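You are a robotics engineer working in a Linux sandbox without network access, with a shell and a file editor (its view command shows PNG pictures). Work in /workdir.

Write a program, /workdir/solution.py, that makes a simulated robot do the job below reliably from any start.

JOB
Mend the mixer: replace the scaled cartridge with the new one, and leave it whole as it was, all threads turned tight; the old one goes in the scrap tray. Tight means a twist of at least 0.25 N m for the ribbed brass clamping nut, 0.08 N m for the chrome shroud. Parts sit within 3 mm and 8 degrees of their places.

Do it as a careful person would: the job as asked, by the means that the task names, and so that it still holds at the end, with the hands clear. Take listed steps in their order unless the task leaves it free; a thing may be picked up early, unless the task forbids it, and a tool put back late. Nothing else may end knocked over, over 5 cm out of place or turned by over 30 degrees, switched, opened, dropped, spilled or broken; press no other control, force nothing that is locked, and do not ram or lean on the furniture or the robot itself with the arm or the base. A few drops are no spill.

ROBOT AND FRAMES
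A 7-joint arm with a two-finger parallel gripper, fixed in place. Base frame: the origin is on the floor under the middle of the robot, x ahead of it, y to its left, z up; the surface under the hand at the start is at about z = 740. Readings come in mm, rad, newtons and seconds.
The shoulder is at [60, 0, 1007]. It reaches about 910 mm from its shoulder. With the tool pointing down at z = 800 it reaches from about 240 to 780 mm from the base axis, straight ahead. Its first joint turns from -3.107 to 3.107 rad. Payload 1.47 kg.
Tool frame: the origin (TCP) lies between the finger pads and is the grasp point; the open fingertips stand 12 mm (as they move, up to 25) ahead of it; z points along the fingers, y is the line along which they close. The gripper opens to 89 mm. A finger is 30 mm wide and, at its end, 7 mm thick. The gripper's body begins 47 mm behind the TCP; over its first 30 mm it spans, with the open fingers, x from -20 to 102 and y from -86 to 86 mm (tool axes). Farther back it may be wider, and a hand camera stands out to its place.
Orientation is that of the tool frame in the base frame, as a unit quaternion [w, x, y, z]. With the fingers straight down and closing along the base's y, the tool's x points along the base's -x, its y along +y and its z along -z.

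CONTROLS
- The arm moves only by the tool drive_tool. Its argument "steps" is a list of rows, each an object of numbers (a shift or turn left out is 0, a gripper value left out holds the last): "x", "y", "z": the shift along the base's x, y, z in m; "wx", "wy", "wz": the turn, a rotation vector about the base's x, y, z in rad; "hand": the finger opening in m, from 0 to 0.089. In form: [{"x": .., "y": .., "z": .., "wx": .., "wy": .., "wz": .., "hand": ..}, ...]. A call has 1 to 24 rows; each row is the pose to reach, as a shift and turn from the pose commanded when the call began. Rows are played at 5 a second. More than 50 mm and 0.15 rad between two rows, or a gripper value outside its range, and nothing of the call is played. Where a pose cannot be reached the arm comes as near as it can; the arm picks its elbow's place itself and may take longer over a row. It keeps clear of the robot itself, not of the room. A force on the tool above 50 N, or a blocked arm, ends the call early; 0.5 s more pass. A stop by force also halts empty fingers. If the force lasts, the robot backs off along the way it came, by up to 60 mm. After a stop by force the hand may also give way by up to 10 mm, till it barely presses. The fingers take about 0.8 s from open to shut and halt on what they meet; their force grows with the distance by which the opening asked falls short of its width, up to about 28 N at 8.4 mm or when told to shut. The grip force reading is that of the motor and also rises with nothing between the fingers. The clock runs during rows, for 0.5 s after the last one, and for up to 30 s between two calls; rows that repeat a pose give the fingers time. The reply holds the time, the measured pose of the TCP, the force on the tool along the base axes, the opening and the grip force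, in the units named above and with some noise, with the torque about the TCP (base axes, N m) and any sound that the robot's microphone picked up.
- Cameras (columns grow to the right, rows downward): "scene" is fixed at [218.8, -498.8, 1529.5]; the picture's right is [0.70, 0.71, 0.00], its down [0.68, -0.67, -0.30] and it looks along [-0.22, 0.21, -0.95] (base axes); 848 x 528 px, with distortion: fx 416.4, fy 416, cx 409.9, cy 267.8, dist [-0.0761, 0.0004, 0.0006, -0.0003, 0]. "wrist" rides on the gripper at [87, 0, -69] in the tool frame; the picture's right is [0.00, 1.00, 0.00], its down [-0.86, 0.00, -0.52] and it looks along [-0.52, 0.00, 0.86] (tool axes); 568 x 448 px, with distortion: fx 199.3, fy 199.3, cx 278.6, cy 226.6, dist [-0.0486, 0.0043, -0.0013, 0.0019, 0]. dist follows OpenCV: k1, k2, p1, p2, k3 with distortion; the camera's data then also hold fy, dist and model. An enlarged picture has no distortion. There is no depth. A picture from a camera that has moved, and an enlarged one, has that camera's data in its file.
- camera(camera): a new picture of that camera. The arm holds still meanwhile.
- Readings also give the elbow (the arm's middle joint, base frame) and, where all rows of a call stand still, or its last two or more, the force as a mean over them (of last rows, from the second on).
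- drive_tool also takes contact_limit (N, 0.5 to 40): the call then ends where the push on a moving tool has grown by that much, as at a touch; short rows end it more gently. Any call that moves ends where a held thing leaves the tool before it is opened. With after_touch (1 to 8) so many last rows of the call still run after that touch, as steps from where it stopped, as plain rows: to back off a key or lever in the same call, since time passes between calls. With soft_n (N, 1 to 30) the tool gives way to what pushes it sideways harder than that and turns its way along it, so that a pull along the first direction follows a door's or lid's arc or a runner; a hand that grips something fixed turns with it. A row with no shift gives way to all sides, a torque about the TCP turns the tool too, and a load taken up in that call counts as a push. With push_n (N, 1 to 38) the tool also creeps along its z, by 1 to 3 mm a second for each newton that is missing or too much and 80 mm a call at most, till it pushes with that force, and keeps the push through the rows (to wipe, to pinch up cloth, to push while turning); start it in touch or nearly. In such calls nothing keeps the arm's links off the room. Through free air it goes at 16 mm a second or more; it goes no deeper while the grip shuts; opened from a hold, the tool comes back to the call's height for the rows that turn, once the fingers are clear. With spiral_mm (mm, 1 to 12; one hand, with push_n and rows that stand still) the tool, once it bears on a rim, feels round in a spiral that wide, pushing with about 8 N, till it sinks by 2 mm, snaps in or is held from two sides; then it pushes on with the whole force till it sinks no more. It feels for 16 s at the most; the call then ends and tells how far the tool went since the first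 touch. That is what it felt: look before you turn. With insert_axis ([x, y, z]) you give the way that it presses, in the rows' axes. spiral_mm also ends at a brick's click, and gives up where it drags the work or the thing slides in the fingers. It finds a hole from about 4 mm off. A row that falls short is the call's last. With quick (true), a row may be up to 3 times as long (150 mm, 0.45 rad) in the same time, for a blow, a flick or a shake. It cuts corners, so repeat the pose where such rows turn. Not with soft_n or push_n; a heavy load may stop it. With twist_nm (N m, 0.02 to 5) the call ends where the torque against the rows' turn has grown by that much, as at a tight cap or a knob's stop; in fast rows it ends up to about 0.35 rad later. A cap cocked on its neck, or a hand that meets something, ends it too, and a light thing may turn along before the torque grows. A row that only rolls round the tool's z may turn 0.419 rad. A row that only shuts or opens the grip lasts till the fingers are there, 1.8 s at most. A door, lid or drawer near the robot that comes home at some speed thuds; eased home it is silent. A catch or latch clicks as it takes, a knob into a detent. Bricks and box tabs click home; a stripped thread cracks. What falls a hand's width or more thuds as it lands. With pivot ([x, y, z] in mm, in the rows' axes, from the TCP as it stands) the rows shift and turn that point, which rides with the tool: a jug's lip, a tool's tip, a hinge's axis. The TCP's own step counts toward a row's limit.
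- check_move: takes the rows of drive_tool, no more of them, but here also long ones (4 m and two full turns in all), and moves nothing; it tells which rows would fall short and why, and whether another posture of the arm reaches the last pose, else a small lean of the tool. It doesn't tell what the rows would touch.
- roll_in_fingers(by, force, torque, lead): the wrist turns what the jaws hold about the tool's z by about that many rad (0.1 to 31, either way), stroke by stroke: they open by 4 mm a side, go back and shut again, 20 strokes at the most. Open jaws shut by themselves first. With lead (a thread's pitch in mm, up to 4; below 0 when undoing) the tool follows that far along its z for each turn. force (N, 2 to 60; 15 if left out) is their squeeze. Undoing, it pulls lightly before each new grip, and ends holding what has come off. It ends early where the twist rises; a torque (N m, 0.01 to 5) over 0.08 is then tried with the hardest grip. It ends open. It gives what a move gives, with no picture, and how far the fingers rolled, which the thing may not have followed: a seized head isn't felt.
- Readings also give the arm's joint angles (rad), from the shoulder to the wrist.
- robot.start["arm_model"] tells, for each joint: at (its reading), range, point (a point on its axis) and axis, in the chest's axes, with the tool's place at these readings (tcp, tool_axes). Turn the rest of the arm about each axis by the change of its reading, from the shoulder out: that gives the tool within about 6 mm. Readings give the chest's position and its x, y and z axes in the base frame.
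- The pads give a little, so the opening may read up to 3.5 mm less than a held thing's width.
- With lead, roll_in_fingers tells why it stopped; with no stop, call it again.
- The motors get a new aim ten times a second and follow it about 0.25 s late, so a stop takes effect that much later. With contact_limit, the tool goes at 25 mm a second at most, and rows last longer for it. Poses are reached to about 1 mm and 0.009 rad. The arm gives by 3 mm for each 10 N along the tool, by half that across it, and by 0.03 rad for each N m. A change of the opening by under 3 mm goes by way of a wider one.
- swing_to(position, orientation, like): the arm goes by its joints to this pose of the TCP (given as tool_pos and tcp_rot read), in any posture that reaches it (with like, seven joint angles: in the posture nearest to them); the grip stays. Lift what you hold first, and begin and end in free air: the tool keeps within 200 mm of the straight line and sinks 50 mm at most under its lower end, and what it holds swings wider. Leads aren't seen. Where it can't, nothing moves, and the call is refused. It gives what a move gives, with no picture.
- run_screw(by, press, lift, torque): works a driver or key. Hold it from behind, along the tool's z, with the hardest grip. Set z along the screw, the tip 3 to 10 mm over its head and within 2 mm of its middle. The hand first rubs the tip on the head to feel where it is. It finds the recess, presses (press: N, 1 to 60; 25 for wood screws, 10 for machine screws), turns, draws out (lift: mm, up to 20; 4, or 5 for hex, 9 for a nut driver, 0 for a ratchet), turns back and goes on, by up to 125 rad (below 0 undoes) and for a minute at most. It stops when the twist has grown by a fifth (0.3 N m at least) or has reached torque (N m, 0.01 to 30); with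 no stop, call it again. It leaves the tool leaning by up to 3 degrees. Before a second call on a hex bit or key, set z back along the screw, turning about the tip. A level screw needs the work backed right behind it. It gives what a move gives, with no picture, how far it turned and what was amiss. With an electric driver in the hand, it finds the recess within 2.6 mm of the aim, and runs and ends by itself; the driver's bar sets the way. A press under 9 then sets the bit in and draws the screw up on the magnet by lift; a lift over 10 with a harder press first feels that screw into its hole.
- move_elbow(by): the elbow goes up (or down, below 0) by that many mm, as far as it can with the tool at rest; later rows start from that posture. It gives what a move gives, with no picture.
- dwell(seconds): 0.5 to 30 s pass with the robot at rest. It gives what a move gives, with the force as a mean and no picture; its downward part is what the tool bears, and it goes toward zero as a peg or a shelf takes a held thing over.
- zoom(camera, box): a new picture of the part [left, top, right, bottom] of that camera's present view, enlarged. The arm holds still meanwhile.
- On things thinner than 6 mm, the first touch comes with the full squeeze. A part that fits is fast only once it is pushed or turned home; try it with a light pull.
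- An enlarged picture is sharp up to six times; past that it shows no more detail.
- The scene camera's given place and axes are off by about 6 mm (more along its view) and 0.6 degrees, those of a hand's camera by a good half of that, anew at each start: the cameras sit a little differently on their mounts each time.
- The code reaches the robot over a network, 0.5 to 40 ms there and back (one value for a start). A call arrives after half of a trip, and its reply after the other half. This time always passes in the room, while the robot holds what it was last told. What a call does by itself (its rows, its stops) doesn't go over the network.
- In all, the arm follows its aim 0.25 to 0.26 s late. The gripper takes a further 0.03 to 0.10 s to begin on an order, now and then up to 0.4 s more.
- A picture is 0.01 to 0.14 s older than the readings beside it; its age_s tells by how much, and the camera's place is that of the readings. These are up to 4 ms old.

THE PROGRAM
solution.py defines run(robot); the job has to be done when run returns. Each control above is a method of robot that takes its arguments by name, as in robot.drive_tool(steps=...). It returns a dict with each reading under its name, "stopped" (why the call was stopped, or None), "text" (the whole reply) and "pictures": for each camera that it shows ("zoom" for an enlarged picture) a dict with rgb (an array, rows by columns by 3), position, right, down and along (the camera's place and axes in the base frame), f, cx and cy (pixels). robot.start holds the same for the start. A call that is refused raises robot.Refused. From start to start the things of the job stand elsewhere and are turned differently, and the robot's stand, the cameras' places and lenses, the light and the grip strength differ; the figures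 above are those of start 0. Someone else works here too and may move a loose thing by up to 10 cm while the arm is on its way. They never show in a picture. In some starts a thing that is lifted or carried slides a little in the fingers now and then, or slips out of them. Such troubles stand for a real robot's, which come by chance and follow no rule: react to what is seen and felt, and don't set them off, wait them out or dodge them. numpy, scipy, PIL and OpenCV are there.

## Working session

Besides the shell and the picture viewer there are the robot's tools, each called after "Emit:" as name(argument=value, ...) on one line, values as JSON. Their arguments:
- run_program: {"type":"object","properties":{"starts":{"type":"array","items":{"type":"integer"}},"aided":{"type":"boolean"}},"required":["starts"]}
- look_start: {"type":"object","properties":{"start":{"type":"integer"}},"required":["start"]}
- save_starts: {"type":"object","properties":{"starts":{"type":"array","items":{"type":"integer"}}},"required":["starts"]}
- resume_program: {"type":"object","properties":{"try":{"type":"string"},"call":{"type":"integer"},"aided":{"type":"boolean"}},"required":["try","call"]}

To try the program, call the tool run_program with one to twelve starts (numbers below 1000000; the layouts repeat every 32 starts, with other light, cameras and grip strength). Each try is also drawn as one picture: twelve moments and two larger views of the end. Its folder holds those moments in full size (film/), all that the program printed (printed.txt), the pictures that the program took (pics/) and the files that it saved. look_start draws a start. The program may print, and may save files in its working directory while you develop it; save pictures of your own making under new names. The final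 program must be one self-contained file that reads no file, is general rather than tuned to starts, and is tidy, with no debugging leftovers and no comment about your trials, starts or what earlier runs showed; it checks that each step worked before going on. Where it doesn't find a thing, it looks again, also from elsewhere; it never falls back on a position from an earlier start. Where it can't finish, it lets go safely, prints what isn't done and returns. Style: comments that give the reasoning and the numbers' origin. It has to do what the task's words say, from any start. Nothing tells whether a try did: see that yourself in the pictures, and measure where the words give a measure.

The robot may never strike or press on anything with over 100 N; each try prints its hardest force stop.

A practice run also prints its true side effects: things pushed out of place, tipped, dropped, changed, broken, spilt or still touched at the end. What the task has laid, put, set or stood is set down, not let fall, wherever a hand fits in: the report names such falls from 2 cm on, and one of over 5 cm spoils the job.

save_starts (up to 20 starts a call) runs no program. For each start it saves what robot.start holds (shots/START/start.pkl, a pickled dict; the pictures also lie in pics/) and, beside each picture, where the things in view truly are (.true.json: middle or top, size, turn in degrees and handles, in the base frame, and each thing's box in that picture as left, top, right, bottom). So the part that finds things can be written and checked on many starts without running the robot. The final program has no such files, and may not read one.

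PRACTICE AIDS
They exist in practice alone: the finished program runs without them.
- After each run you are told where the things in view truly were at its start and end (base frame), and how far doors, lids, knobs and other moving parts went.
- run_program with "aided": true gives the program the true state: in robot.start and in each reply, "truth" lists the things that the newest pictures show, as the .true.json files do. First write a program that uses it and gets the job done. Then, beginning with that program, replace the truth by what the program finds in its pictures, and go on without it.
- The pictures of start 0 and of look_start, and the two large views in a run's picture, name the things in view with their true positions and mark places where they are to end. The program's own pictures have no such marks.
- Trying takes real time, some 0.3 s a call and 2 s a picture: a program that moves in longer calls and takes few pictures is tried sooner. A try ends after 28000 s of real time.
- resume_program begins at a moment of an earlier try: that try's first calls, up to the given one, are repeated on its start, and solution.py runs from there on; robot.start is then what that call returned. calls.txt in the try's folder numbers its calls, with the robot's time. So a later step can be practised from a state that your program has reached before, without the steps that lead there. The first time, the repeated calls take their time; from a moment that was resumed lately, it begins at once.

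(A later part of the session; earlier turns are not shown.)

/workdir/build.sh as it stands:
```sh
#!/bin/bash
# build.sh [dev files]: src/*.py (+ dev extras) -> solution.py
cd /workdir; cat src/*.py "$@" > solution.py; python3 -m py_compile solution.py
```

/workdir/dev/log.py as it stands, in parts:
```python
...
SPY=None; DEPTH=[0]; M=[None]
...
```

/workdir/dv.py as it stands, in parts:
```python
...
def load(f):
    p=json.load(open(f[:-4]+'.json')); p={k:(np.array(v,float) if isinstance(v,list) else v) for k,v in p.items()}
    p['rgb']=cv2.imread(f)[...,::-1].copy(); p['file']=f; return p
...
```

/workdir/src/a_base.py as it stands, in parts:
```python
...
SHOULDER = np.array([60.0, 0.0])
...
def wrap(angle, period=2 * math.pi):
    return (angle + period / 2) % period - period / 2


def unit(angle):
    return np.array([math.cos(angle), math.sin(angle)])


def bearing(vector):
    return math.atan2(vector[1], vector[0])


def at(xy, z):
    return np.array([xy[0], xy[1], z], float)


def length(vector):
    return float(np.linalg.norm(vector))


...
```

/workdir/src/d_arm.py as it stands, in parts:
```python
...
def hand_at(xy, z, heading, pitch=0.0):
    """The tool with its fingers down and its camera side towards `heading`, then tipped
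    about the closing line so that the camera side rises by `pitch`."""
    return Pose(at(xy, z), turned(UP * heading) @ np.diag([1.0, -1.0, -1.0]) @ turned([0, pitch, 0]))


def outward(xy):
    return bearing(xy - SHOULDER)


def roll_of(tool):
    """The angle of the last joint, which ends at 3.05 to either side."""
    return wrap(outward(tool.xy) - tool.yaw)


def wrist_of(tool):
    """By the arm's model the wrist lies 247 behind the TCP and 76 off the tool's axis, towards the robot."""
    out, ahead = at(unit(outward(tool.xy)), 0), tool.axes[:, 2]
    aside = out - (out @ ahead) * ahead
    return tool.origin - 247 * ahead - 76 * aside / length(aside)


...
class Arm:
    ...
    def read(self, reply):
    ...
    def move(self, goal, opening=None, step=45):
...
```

```bash
cd /workdir && cat dev/rec.py dev/log.py dev/drop.py dev/e_elbow.py lg.sh keep.sh ed.py; ls runs | tail -20; ls data | tail -30
```

```text
import json as _json
np.set_printoptions(precision=1,suppress=True,linewidth=160)
class Spy:
    """dev only: keeps truth, and logs which picture was taken with which tool pose"""
    def __init__(s,r):
        s.r=r; s.Refused=r.Refused; s.start=r.start; s.truth={}; s.fresh=set(); s.n=0; s.last=r.start; s.tag=''; s.note(r.start,'start')
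    def note(s,o,name):
        if 'tool_pos' in o: s.last=o
        if 'truth' in o:
            s.truth.update({t['name']:t for t in o['truth']}); s.fresh={t['name'] for t in o['truth']}
        if o.get('pictures'):
            with open('meta.jsonl','a') as f: f.write(_json.dumps(dict(n=s.n,call=name,tag=s.tag,pos=list(map(float,s.last['tool_pos'])),rot=list(map(float,s.last['tcp_rot'])),op=s.last['opening'],truth=o.get('truth')),default=lambda a:np.asarray(a).tolist())+'\n')
    def __getattr__(s,name):
        def call(**kw):
            o=getattr(s.r,name)(**kw); s.n+=1; s.note(o,name); return o
        return call
import time as _time, traceback as _tb
NAMES={'lever':'chrome mixer lever','shroud':'chrome shroud','clamping nut':'ribbed brass clamping nut','stop ring':'red stop ring','slip washer':'white slip washer','scaled cartridge':'scaled cartridge','new cartridge':'new cartridge'}
SPY=None; DEPTH=[0]; M=[None]
def say(*a): print(f"{SPY.last['clock']:6.1f} #{SPY.n:<4d}"+'  '*DEPTH[0],*a,flush=True)
def terr(part,pose):
    t=SPY.truth.get(NAMES[part.name])
    s=f"{pose.origin} yaw {math.degrees(pose.yaw):.1f} tilt {math.degrees(math.acos(np.clip(pose.axes[2,2],-1,1))):.1f}"
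    if not t: return s
    mid={'lever':[28.6,0,16],'scaled cartridge':[1.5,0,35.5],'new cartridge':[1.5,0,35.5]}.get(part.name,part.shape.middle)
    e=pose.place(np.array(mid,float))-t['centre']
    s+=f" | err {e} ttilt {t.get('tilt')}"
    if part.key is not None: s+=f" dyaw {math.degrees(wrap(pose.yaw-math.radians(t['yaw']+(180 if part.name=='lever' else -90)))):.1f}"
    return s+('' if NAMES[part.name] in SPY.fresh else ' (stale)')
def trace(cls,name,after=None,quiet=False):
    f=getattr(cls,name)
    def g(self,*a,**k):
        d=' '.join(x.name if isinstance(x,Part) else str(x) for x in a if isinstance(x,(Part,bool)))
        if not quiet: say(name,d)
        DEPTH[0]+=1; t0=_time.process_time(); old=SPY.tag; SPY.tag=name+' '+d
        try: r=f(self,*a,**k)
        finally: DEPTH[0]-=1; SPY.tag=old
        if after: say('=',name,after(self,r,*a),f'cpu {_time.process_time()-t0:.1f}')
        return r
    setattr(cls,name,g)
def _surv(s,r):
    b=s.bench; t=SPY.truth.get('chrome shroud'); o=f"mixer {b.mixer.xy} {math.degrees(b.mixer.yaw):.1f} mount {s.arm.mount[:3]} tray {b.tray.xy} new {b.new.pose.xy} board {b.board and b.board.xy}"
    if t: o+=f" err {b.mixer.xy-t['centre'][:2]} {math.degrees(wrap(b.mixer.yaw-math.radians(t['yaw']+180))):.1f}"
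    return o
def hook():
    for n in 'take_off scrap put_on free_hand park unscrew screw_down'.split(): trace(Mender,n)
    trace(Mender,'pick',lambda s,r,p,*a:f"op {s.arm.opening:.1f} tool {s.arm.tool.origin} tilt {math.degrees(s.arm.tool.tilt):.0f} roll {s.arm.roll:.2f}",True)
    trace(Mender,'set_down',lambda s,r,t:f"{t.origin} tilt {math.degrees(t.tilt):.0f}",True)
    trace(Mender,'insert',lambda s,r:terr(s.bench.held,s.bench.held.pose))
    trace(Mender,'regrip',lambda s,r,*a:f"op {s.arm.opening:.1f} F {s.arm.force}",True)
    trace(Mender,'tighten',lambda s,r,*a:r)
    trace(Mender,'in_place',lambda s,r,*a:r,True)
    trace(Finder,'survey',_surv); trace(Finder,'find')
    trace(Finder,'find_tray',lambda s,r:f"{s.bench.tray.xy} true {SPY.truth.get('scrap',{}).get('top')}",True)
    trace(Finder,'candidates',lambda s,r,*a:[np.round(x) for x in r],True)
    for n in 'look_on_table','look_on_mixer': trace(Finder,n,lambda s,r,p,*a:f"{p.name} {r[0]:.2f} {terr(p,r[1])}",True)
    trace(Finder,'look_in_hand',lambda s,r:f"{LAST[0]:.2f} grip {s.bench.grip.origin} {terr(s.bench.held,s.arm.tool@s.bench.grip)}",True)
    global plainer
    p0=plainer
    def plainer(a,b):
        r=p0(a,b); LAST[0]=r[0]
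        if VERBOSE: say(f'plainer {a[0]:.2f} {b[0]:.2f} {b[1].origin-a[1].origin}')
        return r
    f0=Arm.feel
    def feel(s,by,*a,**k):
        z=s.tool.origin.copy(); r=f0(s,by,*a,**k)
        if r or VERBOSE: say(f'feel {by} -> {r} went {s.tool.origin-z} F {s.force}')
        elif length(s.tool.origin-z-by)>3: say(f'feel SHORT {by} went {s.tool.origin-z} |',SPY.last['text'][:300].replace('\n',' / '))
        return r
    Arm.feel=feel
    e0=Arm.raise_elbow
    def elb(s):
        a=s.swivel; z=s.tool.origin.copy(); e0(s)
        if abs(a)>0.45: say(f'elbow {a:.2f} -> {s.swivel:.2f} tool moved {s.tool.origin-z}')
    Arm.raise_elbow=elb
    a0=Arm.act
    def act(s,*a,**k):
        z=s.tool.origin.copy()
        try: a0(s,*a,**k)
        except Trouble: say('SLIP',M[0].bench.held and M[0].bench.held.name,'from',z,'at',s.tool.origin,'mixer',M[0].bench.mixer.xy,SPY.last['stopped']); raise
        finally:
            if 'heard' in SPY.last['text'] or 'out of reach' in SPY.last['text']: say('TEXT',[l for l in SPY.last['text'].splitlines() if 'heard' in l or 'out of reach' in l],'from',z,'at',s.tool.origin)
    Arm.act=act
    r0=Arm.rest
    def rest(s,*a,**k):
        z=s.tool.origin.copy(); r0(s,*a,**k)
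        if k: say(f'rest {k} went {s.tool.origin-z} F {s.force} {s.stopped[:80]} | {SPY.last["text"].splitlines()[0][:160]}')
    Arm.rest=rest
    t0=Mender.turn
    def turn(s,angle,*a,**k):
        r=s.arm.roll; t0(s,angle,*a,**k); say(f'turn {angle:.2f} went {r-s.arm.roll:.2f} Tz {s.arm.twist:.2f} F {s.arm.force} {s.arm.stopped[:40]}')
    Mender.turn=turn
LAST=[0]; VERBOSE=False
def run(robot):
    global SPY
    SPY=Spy(robot); hook(); M[0]=Mender(SPY)
    try: main(M[0])
    except Exception: _tb.print_exc(file=__import__('sys').stdout)
    say('end')
def main(m): m.mend()
# dev only: lets parts fall on the way, to exercise the recovery
DROPS={'lever':1,'clamping nut':1,'shroud':1,'new cartridge':1}
def main(m):
    import random
    rnd=random.Random(int(abs(SPY.start['tool_pos'][0])*10)+SEED)
    mv=Arm.move
    def move(s,goal,opening=None,step=45):
        p=m.bench.held
        if p and DROPS.get(p.name,0)>0 and length(goal.xy-s.tool.xy)>90:
            DROPS[p.name]-=1
            path=way(s.tool,goal,s.roll,step)[:24]; k=rnd.randint(1,max(1,len(path)-2)); base=path[0]; path=path[1:k+3]
            steps=[dict(zip(("x","y","z","wx","wy","wz"),map(float,(*((q.origin-base.origin)/1000),*rotvec_of(q.axes@base.axes.T))))) for q in path]
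            for st in steps[k-1:]: st['hand']=min(0.089,(s.opening+8)/1000)
            s.read(SPY.drive_tool(steps=steps)); s.rest(2,0); say('DROPPED',p.name,s.tool.origin)
            raise Trouble('the part slipped out of the fingers (dev)')
        mv(s,goal,opening,step)
    Arm.move=move
    st=Mender.see_through
    def see(s,step,part):
        try: st(s,step,part)
        except Trouble as t:
            say('GAVE UP',part.name,t)
            if part in (s.bench.old,s.bench.new): raise
    Mender.see_through=see
    m.mend()
SEED=0
def main(m):
    mv=Arm.move
    def move(s,goal,*a,**k):
        mv(s,goal,*a,**k); print(f"move to {goal.origin} stretch {stretch(goal):.0f} off {length(goal.origin-s.tool.origin):.1f} J",np.round(SPY.last['joint angles'],2).tolist(),'model roll %.2f'%roll_of(goal),'elbow',SPY.last['elbow'])
    Arm.move=move
    m.finder.survey()
    for xy in ([798,42],[751,-62],[858,99]):
        for _ in m.pilot.round_about(np.array(xy,float),860,(-0.9,0.9)): pass
        for _ in m.pilot.round_about(m.bench.mixer.xy,980,(-2,0,2)): pass
    for by in (300,300,-100,100):
        try:
            r=SPY.move_elbow(by=by); m.arm.read(r); print(r['text'])
        except SPY.Refused as e: print('refused',e)
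    # a move beyond the last joint's range
    m.arm.play([(STILL,UP*0.4*k) for k in range(1,20)]); print(SPY.last['text'], SPY.last['stopped'])
    m.arm.play([(at(unit(outward(m.arm.tool.xy))*30*k,0),STILL) for k in range(1,15)]); print(SPY.last['text'], SPY.last['stopped'])
#!/bin/bash
# compact log
grep -v -e "= regrip" -e "= in_place False" -e "  find [a-z ]*$" -e "  park $" -e "  insert $" -e "  tighten [a-z ]*$" -e "  unscrew " -e "  screw_down " -e "feel \[ -0.  -0. -22.\]" "$1/printed.txt" | sed -e 's/ cpu [0-9.]*$//' -e 's/  */ /g' -e 's/\[ /[/g' -e 's/ \]/]/g' | awk '/turn -0.04/{for(i=1;i<=NF;i++) if($i=="Tz") t=t" "$(i+1); next} {if(t!=""){print "    Tz:"t; t=""} print}' | cut -c1-${2:-190}
#!/bin/bash
# keep.sh RUN...: hard-link a run's pictures and meta into data/
for r in "$@"; do r=$(basename $r); mkdir -p data/$r; cp -r runs/$r/pics runs/$r/meta.jsonl runs/$r/printed.txt data/$r/ 2>/dev/null; done
def sub(path,old,new):
    s=open(path).read(); assert s.count(old)==1,(path,old,s.count(old)); open(path,'w').write(s.replace(old,new))
def between(path,a,b,new):
    s=open(path).read(); i=s.index(a); j=s.index(b,i); open(path,'w').write(s[:i]+new+s[j:])
A,B,C,D,E,F,G=['/workdir/src/'+n+'.py' for n in 'a_base b_view c_shape d_arm e_parts f_find g_job'.split()]
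021_start3
022_start26
022_start4
023_start10
024_start7
025_start10
025_start23
025_start4
025_start7
026_start1
026_start5
027_start1
028_start0
028_start11
028_start12
028_start13
028_start2
028_start6
028_start8
028_start9
016_start23
016_start24
016_start26
016_start3
016_start4
016_start5
017_start12
017_start3
021_start3
022_start26
022_start4
023_start10
024_start7
025_start10
025_start23
025_start4
025_start7
026_start1
026_start5
028_start0
028_start11
028_start12
028_start13
028_start2
028_start6
028_start8
028_start9
cal17.pkl
cal27.pkl
fing.npy
```

```bash
cd /workdir && ./lg.sh runs/028_start13 220 | tail -120; sed -n 1,5p runs/028_start13/calls.txt; wc -l runs/028_start13/calls.txt
```

```text
1503.4 #582 TEXT ['out of reach, approached as far as the arm can: row 1'] from [252.4 -515.7 936.3] at [252.6 -515.7 936.7]
1503.4 #582 elbow -0.53 -> -0.53 tool moved [0.2 0. 0.4]
1519.5 #588 = set_down [249.7 -465.6 766.] tilt 0
1520.6 #589 put_on lever False
1522.0 #590 TEXT ['out of reach, approached as far as the arm can: row 1'] from [249.1 -463.6 849.9] at [249.3 -463.9 850.3]
1522.0 #590 elbow -1.13 -> -0.56 tool moved [0.2 -0.3 0.4]
1531.5 #594 TEXT ['out of reach, approached as far as the arm can: row 1'] from [250.6 -465.9 859.4] at [250.7 -465.9 859.4]
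1531.5 #594 elbow -0.45 -> -0.45 tool moved [0.1 0. 0.]
1541.2 #597 = look_on_table lever 0.62 [250.5 -465.7 740.] yaw -157.6 tilt 0.0 | err [0. -0.6 0.] ttilt 0 dyaw 0.4
1553.3 #598 TEXT ['out of reach, approached as far as the arm can: row 1'] from [250.6 -465.2 860.3] at [250.4 -465. 860.2]
1553.3 #598 elbow -1.35 -> -0.50 tool moved [-0.2 0.2 -0.1]
1555.8 #600 TEXT ['out of reach, approached as far as the arm can: row 1'] from [250.2 -466.9 924.1] at [250.4 -467. 924.2]
1555.8 #600 elbow -0.56 -> -0.17 tool moved [0.2 -0.1 0.1]
1565.1 #603 TEXT ['out of reach, approached as far as the arm can: row 1'] from [250.8 -463.6 923.2] at [250.8 -463.6 923.3]
1565.1 #603 elbow -0.48 -> -0.48 tool moved [0. 0. 0.1]
1573.5 #607 = pick op 43.6 tool [250.1 -465.3 765.5] tilt 0 roll -1.89
1579.2 #609 TEXT ['out of reach, approached as far as the arm can: row 1'] from [251.8 -466.3 853.6] at [251.8 -466.4 854.]
1579.2 #609 elbow -0.54 -> -0.33 tool moved [0. -0.1 0.4]
1581.8 #611 TEXT ['out of reach, approached as far as the arm can: row 1'] from [251.4 -465.2 936.9] at [251.4 -465.1 936.8]
1581.8 #611 elbow -0.51 -> -0.51 tool moved [0. 0.1 -0.1]
1585.0 #612 TEXT ['out of reach, approached as far as the arm can: row 13 (row 13: joint 6 at its end (1 is at the shoulder); short by 8.0 mm and 0.14 rad)'] from [251.4 -465.1 936.8] at [252.6 -516. 936.1]
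1585.9 #613 TEXT ['out of reach, approached as far as the arm can: row 2 (row 2: joint 6 at its end (1 is at the shoulder); short by 4.0 mm and 0.052 rad)'] from [252.6 -516. 936.1] at [252.4 -520.3 937.1]
lever: the arm fell short
1585.9 #613 free_hand 
1591.0 #615 TEXT ['out of reach, approached as far as the arm can: row 1'] from [252.4 -520.5 936.7] at [252.3 -520.4 936.6]
1591.0 #615 elbow -0.79 -> -0.79 tool moved [-0.1 0.1 -0.1]
1604.8 #620 = set_down [250.1 -465.3 765.5] tilt 0
1605.9 #621 put_on lever False
1607.3 #622 TEXT ['out of reach, approached as far as the arm can: row 1'] from [250. -464.9 849.1] at [249.8 -464.7 849.]
1607.3 #622 elbow -0.99 -> -0.48 tool moved [-0.2 0.2 -0.1]
1617.0 #626 TEXT ['out of reach, approached as far as the arm can: row 1'] from [249.7 -464.5 860.8] at [249.9 -464.8 861.2]
1617.0 #626 elbow -0.49 -> -0.21 tool moved [0.2 -0.3 0.4]
1626.7 #629 = look_on_table lever 0.69 [249.7 -465.7 740.] yaw 22.5 tilt 0.0 | err [0.2 -0.7 0.] ttilt 0 dyaw 0.5
1638.1 #630 TEXT ['out of reach, approached as far as the arm can: row 1'] from [250. -465. 859.7] at [250. -465.3 860.1]
1638.1 #630 elbow -1.32 -> -0.42 tool moved [0. -0.3 0.4]
1640.3 #632 TEXT ['out of reach, approached as far as the arm can: row 1'] from [249.8 -464.8 923.9] at [249.8 -464.8 923.6]
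1640.3 #632 elbow -0.47 -> -0.47 tool moved [0. 0. -0.3]
1649.6 #635 TEXT ['out of reach, approached as far as the arm can: row 1'] from [249.9 -466.1 924.] at [249.9 -466.1 924.]
1649.6 #635 elbow -0.46 -> -0.46 tool moved [0. 0. 0.]
1660.3 #641 = pick op 43.5 tool [249.4 -465.6 766.3] tilt 0 roll -1.89
1666.0 #643 TEXT ['out of reach, approached as far as the arm can: row 1'] from [249.4 -466.8 853.9] at [249.4 -466.6 853.7]
1666.0 #643 elbow -0.52 -> -0.23 tool moved [0. 0.2 -0.2]
1668.6 #645 TEXT ['out of reach, approached as far as the arm can: row 1'] from [249.4 -467.2 937.9] at [249.3 -467.2 937.9]
1668.6 #645 elbow -0.50 -> -0.50 tool moved [-0.1 0. 0.]
1669.8 #646 TEXT ['out of reach, approached as far as the arm can: row 3 (row 3: joint 6 at its end (1 is at the shoulder); short by 12.0 mm and 0.035 rad)'] from [249.3 -467.2 937.9] at [251.6 -514.9 937.5]
lever: the arm fell short
1669.8 #646 free_hand 
1675.0 #648 TEXT ['out of reach, approached as far as the arm can: row 1'] from [251.8 -515.1 937.7] at [252. -515.1 937.9]
1675.0 #648 elbow -0.52 -> -0.52 tool moved [0.2 0. 0.2]
1691.6 #654 = set_down [250. -465.1 766.3] tilt 0
1692.8 #655 put_on lever False
1694.4 #656 TEXT ['out of reach, approached as far as the arm can: row 1'] from [249.8 -465.6 848.1] at [250.1 -465.3 849.5]
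1694.4 #656 elbow -1.14 -> -0.23 tool moved [0.3 0.3 1.4]
1712.7 #662 = look_on_table lever 0.64 [250.1 -465. 740.] yaw -158.4 tilt 0.0 | err [0.5 -0.5 -0.] ttilt 0 dyaw -0.4
1724.8 #663 TEXT ['out of reach, approached as far as the arm can: row 1'] from [250. -464.1 859.3] at [249.4 -464.5 859.1]
1724.8 #663 elbow -1.35 -> -0.53 tool moved [-0.6 -0.4 -0.2]
1727.3 #665 TEXT ['out of reach, approached as far as the arm can: row 1'] from [249.8 -464.2 924.2] at [250. -464.2 924.1]
1727.3 #665 elbow -0.53 -> -0.16 tool moved [0.2 0. -0.1]
1736.4 #668 TEXT ['out of reach, approached as far as the arm can: row 1'] from [250.7 -465.2 923.6] at [250.6 -465.2 923.6]
1736.4 #668 elbow -0.47 -> -0.47 tool moved [-0.1 0. 0.]
1744.8 #672 = pick op 43.2 tool [250.2 -464.7 766.4] tilt 0 roll -1.87
1750.5 #674 TEXT ['out of reach, approached as far as the arm can: row 1'] from [249.4 -464.3 855.1] at [249.4 -464.3 855.1]
1750.5 #674 elbow -0.54 -> -0.31 tool moved [0. 0. 0.]
1753.1 #676 TEXT ['out of reach, approached as far as the arm can: row 1'] from [251.2 -464.6 935.6] at [251.2 -464.5 935.5]
1753.1 #676 elbow -0.50 -> -0.50 tool moved [0. 0.1 -0.1]
1756.3 #677 TEXT ['out of reach, approached as far as the arm can: row 13 (row 13: joint 6 at its end (1 is at the shoulder); short by 6.0 mm and 0.122 rad)'] from [251.2 -464.5 935.5] at [251.7 -516.3 937.]
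1757.2 #678 TEXT ['out of reach, approached as far as the arm can: row 2 (row 2: joint 6 at its end (1 is at the shoulder); short by 6.0 mm and 0.105 rad)'] from [251.7 -516.3 937.] at [250.6 -519. 937.6]
lever: the arm fell short
1757.2 #678 free_hand 
1762.2 #680 TEXT ['out of reach, approached as far as the arm can: row 1'] from [250.7 -519. 937.3] at [250.7 -519. 937.3]
1762.2 #680 elbow -0.83 -> -0.83 tool moved [0. 0. 0.]
1775.9 #685 = set_down [249.6 -465.2 766.4] tilt 0
1777.0 #686 put_on lever False
1778.4 #687 TEXT ['out of reach, approached as far as the arm can: row 1'] from [251. -464.8 849.8] at [251.2 -464.9 849.6]
1778.4 #687 elbow -0.98 -> -0.49 tool moved [0.2 -0.1 -0.2]
1787.8 #691 TEXT ['out of reach, approached as far as the arm can: row 1'] from [249.2 -465.4 861.1] at [249.1 -465.3 861.1]
1787.8 #691 elbow -0.46 -> -0.46 tool moved [-0.1 0.1 0.]
1797.6 #694 = look_on_table lever 0.64 [250.4 -465.7 740.] yaw 22.2 tilt 0.0 | err [-0.1 -0.9 0.] ttilt 0 dyaw 0.2
1808.5 #695 TEXT ['out of reach, approached as far as the arm can: row 1'] from [250. -462.9 859.4] at [249.8 -463.6 859.8]
1808.5 #695 elbow -1.35 -> -0.55 tool moved [-0.2 -0.7 0.4]
1811.1 #697 TEXT ['out of reach, approached as far as the arm can: row 1'] from [249.7 -462.8 923.1] at [250.5 -462.8 923.]
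1811.1 #697 elbow -0.54 -> -0.16 tool moved [0.8 0. -0.1]
1828.0 #703 = pick op 43.6 tool [250. -465.5 765.6] tilt 0 roll -1.88
1833.7 #705 TEXT ['out of reach, approached as far as the arm can: row 1'] from [249.8 -466.1 853.5] at [249.9 -466.2 853.4]
1833.7 #705 elbow -0.52 -> -0.19 tool moved [0.1 -0.1 -0.1]
1836.2 #707 TEXT ['out of reach, approached as far as the arm can: row 1'] from [248.9 -466.2 936.8] at [248.8 -466.2 936.7]
1836.2 #707 elbow -0.49 -> -0.49 tool moved [-0.1 0. -0.1]
1837.4 #708 TEXT ['out of reach, approached as far as the arm can: row 3 (row 3: joint 6 at its end (1 is at the shoulder); short by 9.0 mm and 0.017 rad)'] from [248.8 -466.2 936.7] at [250.7 -514.9 937.2]
lever: the arm fell short
1837.4 #708 free_hand 
1842.3 #710 TEXT ['out of reach, approached as far as the arm can: row 1'] from [250.6 -515.3 936.9] at [250.8 -515.2 936.9]
1842.3 #710 elbow -0.51 -> -0.50 tool moved [0.2 0.1 0.]
1858.6 #716 = set_down [250.1 -465.2 765.6] tilt 0
1859.8 #717 put_on lever False
1861.1 #718 TEXT ['out of reach, approached as far as the arm can: row 1'] from [249.7 -465.2 850.3] at [249.3 -465. 850.]
1861.1 #718 elbow -1.13 -> -0.56 tool moved [-0.4 0.2 -0.3]
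1870.9 #722 TEXT ['out of reach, approached as far as the arm can: row 1'] from [249.9 -465.1 860.1] at [250.1 -465.1 860.4]
1870.9 #722 elbow -0.46 -> -0.14 tool moved [0.2 0. 0.3]
1880.6 #725 = look_on_table lever 0.64 [249.6 -465.3 740.] yaw -158.1 tilt 0.0 | err [0. -1. 0.] ttilt 0 dyaw -0.1
1892.3 #726 TEXT ['out of reach, approached as far as the arm can: row 1'] from [248.3 -463.8 859.3] at [248.4 -464.2 859.7]
1892.3 #726 elbow -1.29 -> -0.59 tool moved [0.1 -0.4 0.4]
1894.7 #728 TEXT ['out of reach, approached as far as the arm can: row 1'] from [247.1 -462. 923.9] at [247.2 -462.1 923.8]
1894.7 #728 elbow -0.60 -> -0.30 tool moved [0.1 -0.1 -0.1]
1904.1 #731 TEXT ['out of reach, approached as far as the arm can: row 1'] from [251.2 -466. 923.1] at [251.1 -466.1 923.1]
1904.1 #731 elbow -0.47 -> -0.47 tool moved [-0.1 -0.1 0.]
1912.5 #735 = pick op 43.1 tool [249.8 -464.8 766.4] tilt 0 roll -1.87
1918.3 #737 TEXT ['out of reach, approached as far as the arm can: row 1'] from [249.8 -464.1 854.2] at [250. -464.2 854.4]
1918.3 #737 elbow -0.52 -> -0.21 tool moved [0.2 -0.1 0.2]
1920.9 #739 TEXT ['out of reach, approached as far as the arm can: row 1'] from [250.5 -465. 936.8] at [250.4 -465. 936.6]
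1920.9 #739 elbow -0.50 -> -0.50 tool moved [-0.1 0. -0.2]
1924.0 #740 TEXT ['out of reach, approached as far as the arm can: row 13 (row 13: joint 6 at its end (1 is at the shoulder); short by 6.0 mm and 0.105 rad)'] from [250.4 -465. 936.6] at [251.7 -516.3 937.1]
1925.0 #741 TEXT ['out of reach, approached as far as the arm can: row 2 (row 2: joint 6 at its end (1 is at the shoulder); short by 6.0 mm and 0.105 rad)'] from [251.7 -516.3 937.1] at [251.1 -519. 938.5]
lever: the arm fell short
1925.0 #741 free_hand 
1930.2 #743 TEXT ['out of reach, approached as far as the arm can: row 1'] from [251.1 -519.1 938.1] at [251. -518.9 938.1]
1930.2 #743 elbow -0.77 -> -0.78 tool moved [-0.1 0.2 0.]
1944.0 #748 = set_down [249.5 -465.5 766.4] tilt 0
1945.3 #749 free_hand 
Stopped: it did not work in fourteen goes. Not done: fit the lever; check that the scaled cartridge is in the tray.
1946.5 #750 end
1 8.3 s drive_tool
2 8.4 s camera
3 9.6 s zoom
4 15.4 s drive_tool
5 15.5 s camera
750 runs/028_start13/calls.txt
```

```bash
cd /workdir && python3 - <<'E'
import pickle,json,numpy as np
import glob
f=sorted(glob.glob('shots/*/start.pkl'))
print(len(f))
s=pickle.load(open(f[0],'rb'))
print(f[0], s.keys())
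print(json.dumps(s['arm_model'],default=lambda a:np.asarray(a).tolist()))
print(s['joint angles'],s['tool_pos'],s['chest position'])
E
```

```text
32
shots/0/start.pkl dict_keys(['stopped', 'text', 'clock', 'tool_pos', 'tcp_rot', 'ft_force', 'ft_torque', 'opening', 'finger_force', 'joint angles', 'elbow', 'chest position', 'chest axes', 'pictures', 'arm_model'])
{"at": [-2.03802, -0.27698, 0.00175, 1.86244, 0.00035, 1.55596, 1.10514], "range": [[-3.05433, 3.05433], [-2.02458, 2.05949], [-3.05433, 3.05433], [-0.05236, 3.15905], [-3.05433, 3.05433], [-1.65806, 3.10669], [-3.05433, 3.05433]], "point": [[60.0, 0.0, 0.0], [60.0, 0.0, 0.0], [96.1, 71.5, 281.8], [73.4, 26.4, 296.2], [-80.8, -280.7, 368.6], [-80.8, -280.7, 368.6], [-115.0, -348.6, 271.6]], "axis": [[0.0, 0.0, 1.0], [0.8928, -0.4504, 0.0], [0.1231, 0.2441, 0.9619], [0.8935, -0.449, -0.0005], [-0.4489, -0.8934, -0.0148], [0.8935, -0.449, 0.0], [0.0, 0.0, -1.0]], "slides": [false, false, false, false, false, false, false], "tcp": [-115.0, -348.6, 121.8], "tool_axes": [[-1.0, 0.0, 0.0], [0.0, 1.0, 0.0], [0.0, 0.0, -1.0]]}
[-2.039, -0.278, 0.002, 1.862, 0.0, 1.557, 1.105] [-115.0, -348.7, 1128.9] [-0.1, 0.1, 1007.2]
```

```bash
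cd /workdir && ./lg.sh runs/028_start13 200 | awk '$1+0>870 && $1+0<1420' | grep -v "row 1'\] from" | head -110; ls runs/028_start13 runs/028_start13/film
```

```text
 871.3 #364 = pick op 44.0 tool [91.8 -667.8 779.4] tilt 15 roll -0.87
 875.3 #365 SLIP lever from [91.8 -667.8 779.4] at [108.5 -661.9 852.2] mixer [250. -615.] stopped in row 18: the held thing left the tool; the commanded pose is now the measured one
 875.3 #365 free_hand 
 879.8 #368 put_on lever False
 892.5 #374 = candidates [array([104., -670.]), array([24., -686.])]
 914.6 #378 = look_on_table lever 0.60 [101.7 -672.5 769.3] yaw -131.9 tilt 180.0 | err [-0.4 1.3 1.3] ttilt 176 dyaw -3.9
 939.0 #384 = pick op 44.3 tool [104.7 -674.6 778.3] tilt 10 roll -0.70
 943.6 #386 = look_in_hand 0.60 grip [-5.6 0.3 15.4] [108.8 -661.5 852.4] yaw -130.1 tilt 178.6 | err [-3.3 3.4 -3.7] ttilt 176 dyaw -2.1
 953.8 #389 elbow -0.50 -> -0.50 tool moved [0. 0. -0.1]
 954.5 #390 TEXT ['out of reach, approached as far as the arm can: row 1 (row 1: joint 5, 7 at its end (1 is at the shoulder); short by 17.0 mm and 0.017 rad)'] from [449.8 -389.3 949.5] at [449.8 -38
 954.5 #390 free_hand 
 958.4 #392 elbow -0.50 -> -0.50 tool moved [0. 0. -0.3]
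 971.8 #398 = set_down [451.8 -386.6 778.3] tilt 63
 973.0 #399 put_on lever False
 974.1 #400 elbow -1.25 -> -1.02 tool moved [0.2 0. 0.2]
 984.9 #402 TEXT ['out of reach, approached as far as the arm can: row 16 (row 16: joint 7 at its end (1 is at the shoulder); short by 1.0 mm and 0.122 rad)'] from [445.2 -380.3 854.9] at [458.3 -393.
 985.6 #403 TEXT ['out of reach, approached as far as the arm can: row 1 (row 1: joint 7 at its end (1 is at the shoulder); short by 1.0 mm and 0.087 rad)'] from [458.3 -393. 856.9] at [458. -393.1 85
 986.6 #405 elbow -1.79 -> -1.79 tool moved [-0.1 0. 0.]
 993.9 #408 = look_on_table lever 0.45 [456.8 -390.9 761.8] yaw -135.0 tilt 90.0 | err [1.1 0.8 0.2] ttilt 90 dyaw 3.0
1006.2 #409 elbow -1.86 -> -0.54 tool moved [0.2 0.5 1.1]
1010.2 #412 elbow -0.78 -> -0.61 tool moved [0. 0. -0.2]
1019.4 #416 = candidates [array([469., -402.])]
1034.3 #420 = look_on_table lever 0.54 [456.7 -390.2 761.8] yaw -139.0 tilt 90.0 | err [-1.2 2.2 0.2] ttilt 90 dyaw -1.0
1048.3 #421 elbow -0.51 -> -0.21 tool moved [0.1 0.4 -0.3]
1053.6 #424 elbow -0.74 -> -0.74 tool moved [0.2 -0.1 0.]
1059.2 #427 elbow -0.77 -> -0.77 tool moved [0. 0. 0.]
1063.7 #429 = candidates [array([467., -402.]), array([474., -656.])]
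1071.0 #430 elbow -0.80 -> -0.80 tool moved [0. -0.1 0.]
1076.0 #433 elbow -0.47 -> -0.14 tool moved [-0.2 -0.4 0.5]
1080.3 #435 = look_on_table lever 0.58 [456.9 -390.5 761.8] yaw -137.6 tilt 90.0 | err [-0.2 1.6 0.2] ttilt 90 dyaw 0.4
1099.2 #439 = pick op 44.7 tool [463.2 -398.1 777.8] tilt 25 roll -0.04
1103.8 #441 = look_in_hand 0.52 grip [0.2 -0.1 14.3] [460. -394. 852.8] yaw -138.8 tilt 98.2 | err [-0.6 1.7 0.2] ttilt 97 dyaw -0.8
1121.5 #447 = set_down [127.6 -490. 764.1] tilt 63
1121.5 #447 put_on lever False
1136.1 #452 = look_on_table lever 0.59 [124.4 -498. 740.] yaw -152.8 tilt 0.0 | err [-0. -0.1 -0.] ttilt 0 dyaw 1.2
1143.6 #453 elbow -0.48 -> -0.21 tool moved [0. -0.1 0.4]
1160.6 #460 = pick op 43.2 tool [124.3 -497.5 765.7] tilt 0 roll 0.56
1166.8 #462 elbow -1.16 -> -0.30 tool moved [0.1 -0.4 0.4]
1169.4 #464 elbow -0.52 -> -0.52 tool moved [0. 0.1 -0.1]
1172.2 #465 TEXT ['out of reach, approached as far as the arm can: row 10 (row 10: joint 6 at its end (1 is at the shoulder); short by 9.0 mm and 0.122 rad)'] from [125.1 -497.1 937.2] at [161.9 -540.
1173.1 #466 free_hand 
1190.8 #472 = set_down [249.8 -465.5 765.8] tilt 0
1191.9 #473 put_on lever False
1193.0 #474 elbow -0.55 -> -0.34 tool moved [0.1 0. 0.2]
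1203.0 #478 elbow -1.23 -> -0.53 tool moved [0.1 -0.4 0.5]
1212.7 #481 = look_on_table lever 0.66 [249.9 -466.4 740.] yaw 22.5 tilt 0.0 | err [0.3 -0.4 -0.] ttilt 0 dyaw 0.5
1224.1 #482 elbow -0.48 -> -0.22 tool moved [0.2 0.4 -0.2]
1238.1 #486 = pick op 43.2 tool [249.9 -466.4 766.5] tilt 0 roll 0.88
1244.1 #488 elbow -1.21 -> -0.59 tool moved [0.2 -0.2 0.2]
1246.9 #490 elbow -0.66 -> -0.38 tool moved [0.2 -0.4 0.4]
1248.3 #491 TEXT ['out of reach, approached as far as the arm can: row 3 (row 3: joint 6 at its end (1 is at the shoulder); short by 12.0 mm and 0.035 rad)'] from [249. -465.8 938.1] at [251.6 -514.9 
1248.3 #491 free_hand 
1269.2 #498 = set_down [249.7 -465. 766.6] tilt 0
1270.3 #499 put_on lever False
1271.6 #500 elbow -0.49 -> -0.19 tool moved [0.2 -0.1 0.1]
1283.3 #504 elbow -1.29 -> -0.39 tool moved [-0.4 -0.3 -0.1]
1285.8 #507 elbow -0.54 -> -0.31 tool moved [0. -0.2 0.5]
1295.7 #510 = look_on_table lever 0.63 [251.4 -466.1 740.] yaw -157.8 tilt 0.0 | err [-0.1 -0.9 0.] ttilt 0 dyaw 0.2
1306.5 #511 elbow -0.50 -> -0.18 tool moved [-0.6 0. 0.3]
1322.1 #516 = pick op 43.7 tool [251.4 -465.8 765.9] tilt 0 roll 0.88
1326.2 #517 SLIP lever from [251.4 -465.8 765.9] at [251.1 -466.1 845.5] mixer [250. -615.] stopped in row 18: the held thing left the tool; the commanded pose is now the measured one
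1326.2 #517 free_hand 
1330.8 #520 put_on lever False
1332.2 #521 elbow -1.22 -> -0.61 tool moved [0.4 0.4 -0.5]
1349.8 #528 elbow -1.34 -> -0.43 tool moved [-0.9 -0.2 -0.1]
1354.3 #530 = candidates [array([277., -464.])]
1362.3 #531 elbow -0.45 -> -0.45 tool moved [0. 0.1 0.]
1371.0 #535 elbow -0.47 -> -0.47 tool moved [0.1 0. 0.]
1380.7 #538 = look_on_table lever 0.60 [272.7 -462.8 740.] yaw -165.0 tilt 0.0 | err [-0.9 -0.2 -0.] ttilt 0 dyaw 0.0
1391.2 #539 elbow -1.29 -> -0.59 tool moved [-0.4 -0.2 -0.2]
1406.6 #544 = pick op 43.4 tool [272.7 -463. 765.6] tilt 0 roll -1.69
1412.4 #546 elbow -0.51 -> -0.20 tool moved [-0.2 -0.1 0.1]
1415.0 #548 elbow -0.47 -> -0.47 tool moved [-0.2 0. -0.3]
1417.9 #549 TEXT ['out of reach, approached as far as the arm can: row 12 (row 12: joint 6 at its end (1 is at the shoulder); short by 6.0 mm and 0.122 rad)'] from [273.3 -462.2 936.3] at [268.5 -509.
1418.9 #550 TEXT ['out of reach, approached as far as the arm can: row 2 (row 2: joint 6 at its end (1 is at the shoulder); short by 7.0 mm and 0.105 rad)'] from [268.5 -509.6 935.3] at [266.3 -512.4 
1418.9 #550 free_hand 
runs/028_start13:
calls.txt
film
film.png
meta.jsonl
pics
printed.txt
solution.py

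runs/028_start13/film:
00_0s.png
01_73s.png
02_112s.png
03_187s.png
04_299s.png
05_482s.png
06_667s.png
07_930s.png
08_1152s.png
09_1421s.png
10_1665s.png
11_1946s.png
```

```bash
cd /workdir && cat > dev/e_swing.py <<'E'
def natural(tool):
    wrist = wrist_of(tool) - at(SHOULDER, 1007)
    far, lean = min(length(wrist), 648), math.atan2(length(wrist[:2]), wrist[2])
    upper = lean - math.acos((298 ** 2 + far ** 2 - 351 ** 2) / (2 * 298 * far)) - 0.177
    fore = lean + math.acos((351 ** 2 + far ** 2 - 298 ** 2) / (2 * 351 * far)) + 0.222
    pitch = math.atan2(tool.axes[:2, 2] @ unit(bearing(wrist)), -tool.axes[2, 2])
    return [bearing(wrist), upper, 0.0, fore - upper, 0.0, math.pi - fore - pitch, roll_of(tool)]
def main(m):
    arm=m.arm
    def J(t): print(f"{SPY.last['clock']:.1f}",t,'J',np.round(SPY.last['joint angles'],2).tolist(),'nat',np.round(natural(arm.tool),2).tolist(),'tool',arm.tool.origin,'tilt %.0f'%math.degrees(arm.tool.tilt),'|',SPY.last['text'].splitlines()[0][:150],flush=True)
    def sw(t,tool,like=None):
        x,y,z,w=Rotation.from_matrix(tool.axes).as_quat()
        try:
            arm.read(SPY.swing_to(position=list(map(float,tool.origin)),orientation=[float(v) for v in (w,x,y,z)],like=[float(v) for v in (like or natural(tool))])); J(t+f' off {length(arm.tool.origin-tool.origin):.1f}')
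        except SPY.Refused as e: print(t,'REFUSED',e)
    def mv(t,tool):
        try: arm.move(tool)
        except Trouble as e: print(t,e)
        J(t)
    a=outward(arm.tool.xy)+0.6
    P=lambda r,z,pitch=0,turn=0,b=0: hand_at(SHOULDER+r*unit(a+b),z,a+b+turn,math.radians(pitch))
    J('start')
    mv('vertical',P(500,1040))
    for k in range(3):
        mv('roll',P(500,1040,0,2.0)); mv('roll',P(400,1040,0,0,0.4));  mv('roll',P(500,1040,0,-2.0)); 
    sw('same',arm.tool)
    sw('steep',P(480,1040,63))
    mv('steep shift',P(500,1060,63))
    sw('back',P(500,1040,0,1.0))
    for r,z,p in ((500,1040,0),(400,1040,0),(350,1040,0),(450,1040,30),(500,1040,63)):
        t=P(r,z,p,1.0*(p==0)); n=natural(t); fl=list(n); fl[4]=2.9; fl[5]=-n[5]; fl[6]=wrap(n[6]+math.pi)
        sw('to',t); sw(f'flip {r} {p}',t,fl); sw(f'unflip {r} {p}',t)
    t=P(450,1040,40); n=natural(t); fl=list(n); fl[4]=2.9; fl[5]=-n[5]; fl[6]=wrap(n[6]+math.pi)
    sw('to',t); sw('flip',t,fl); mv('vert',P(400,1040,0,1.0)); sw('unflip',arm.tool); sw('unflip2',P(450,1040,40)); sw('unflip3',P(450,1040,0))
    # in-plane rows through j6 = 0
    for k in range(2):
        mv('vertical',P(480,1040)); sw('same',P(480,1040)); mv('rows steep',P(480,1040,63)); mv('rows back',P(480,1040))
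E
./build.sh dev/rec.py dev/log.py dev/e_swing.py
```

```text
(no output)
```

Emit:
run_program(starts=[0], aided=true)

```text
start 0: the program ran to its end; ended at 156 s after 47 calls; force stops 0; side effects: none; picture: runs/029_start0/film.png
truly, at the start (base frame, mm): new cartridge middle [70.0, -549.0, 776.0], turned 177.0 degrees; chrome mixer lever middle [279.0, -515.0, 891.0], turned -180.0 degrees; chrome shroud middle [250.0, -515.0, 847.0], turned 180.0 degrees; scrap top [40.0, -417.0, 744.0], turned 69.0 degrees; scrap tray middle [40.0, -417.0, 757.0], turned 69.0 degrees
truly, at the end (base frame, mm): new cartridge middle [70.0, -549.0, 776.0], turned 177.0 degrees; chrome mixer lever middle [279.0, -515.0, 891.0], turned -180.0 degrees; chrome shroud middle [250.0, -515.0, 847.0], turned 180.0 degrees; scrap top [40.0, -417.0, 744.0], turned 69.0 degrees; scrap tray middle [40.0, -417.0, 757.0], turned 69.0 degrees
 at the shoulder); short by 1.0 mm and 0.105 rad)'] from [ 120.7 -445.3 1040. ] at [ 117.6 -426.3 1038.4]
 129.5 #35   TEXT ['out of reach, approached as far as the arm can: row 1 (row 1: joint 5, 6 at its end (1 is at the shoulder); short by 2.0 mm and 0.07 rad)'] from [ 117.6 -426.3 1038.4] at [ 116.1 -424.  1037.7]
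 130.4 #36   TEXT ['out of reach, approached as far as the arm can: row 2 (row 2: joint 5, 6 at its end (1 is at the shoulder); short by 2.0 mm and 0.105 rad)'] from [ 116.1 -424.  1037.7] at [ 114.7 -421.7 1035.2]
vert the arm fell short
130.4 vert J [-1.0, 0.63, -0.51, 1.14, 3.08, -1.65, -1.0] nat [-1.22, 0.03, 0.0, 1.82, 0.0, 1.58, 2.16] tool [ 114.7 -421.7 1035.2] tilt 24 | clock: 130.4
135.6 unflip off 0.9 J [-0.93, 0.03, -0.34, 1.82, -0.3, 1.58, 2.37] nat [-1.22, 0.03, 0.0, 1.83, 0.0, 1.58, 2.16] tool [ 114.  -421.3 1035.6] tilt 24 | clock: 135.6
139.0 unflip2 off 0.6 J [-1.42, -0.53, -0.01, 2.63, -0.02, 0.34, 0.02] nat [-1.43, -0.53, 0.0, 2.63, 0.0, 0.34, -0.0] tool [ 120.7 -445.4 1040.2] tilt 40 | clock: 139.0
140.8 unflip3 off 0.5 J [-1.4, -0.1, -0.04, 1.94, -0.0, 1.3, 0.0] nat [-1.44, -0.1, 0.0, 1.94, 0.0, 1.3, -0.0] tool [ 121.  -445.9 1039.9] tilt 0 | clock: 140.8
141.9 vertical J [-1.39, 0.0, -0.05, 1.82, -0.0, 1.32, -0.0] nat [-1.44, 0.01, 0.0, 1.82, 0.0, 1.31, -0.01] tool [ 122.9 -475.9 1039.8] tilt 0 | clock: 141.9
142.7 same off 0.5 J [-1.39, 0.0, -0.04, 1.82, -0.0, 1.32, 0.0] nat [-1.43, 0.01, 0.0, 1.82, 0.0, 1.31, -0.0] tool [ 124.8 -475.8 1039.6] tilt 0 | clock: 142.7
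145.6 rows steep J [-1.47, -0.35, 0.01, 2.81, -0.06, -0.42, 0.05] nat [-1.44, -0.35, 0.0, 2.81, 0.0, -0.42, 0.01] tool [ 124.5 -475.  1040.3] tilt 63 | clock: 145.6
148.6 rows back J [-1.34, 0.0, -0.1, 1.83, 0.0, 1.31, -0.0] nat [-1.44, 0.01, 0.0, 1.82, 0.0, 1.31, -0.0] tool [ 124.4 -476.4 1040. ] tilt 0 | clock: 148.6
149.7 vertical J [-1.34, 0.0, -0.1, 1.83, 0.0, 1.31, -0.0] nat [-1.44, 0.01, 0.0, 1.82, 0.0, 1.31, 0.0] tool [ 124.5 -476.3 1040. ] tilt 0 | clock: 149.7
150.5 same off 0.7 J [-1.34, 0.0, -0.1, 1.83, 0.0, 1.31, -0.0] nat [-1.44, 0.01, 0.0, 1.82, 0.0, 1.31, -0.0] tool [ 124.4 -476.3 1040. ] tilt 0 | clock: 150.5
153.4 rows steep J [-1.47, -0.36, 0.02, 2.81, -0.06, -0.41, 0.06] nat [-1.44, -0.36, 0.0, 2.81, 0.0, -0.41, 0.0] tool [ 125.1 -474.4 1040.6] tilt 63 | clock: 153.4
156.3 rows back J [-1.34, -0.0, -0.09, 1.83, -0.0, 1.31, 0.0] nat [-1.43, -0.0, 0.0, 1.83, 0.0, 1.31, -0.0] tool [ 124.7 -475.1 1039.3] tilt 0 | clock: 156.3
 156.3 #47   end
```

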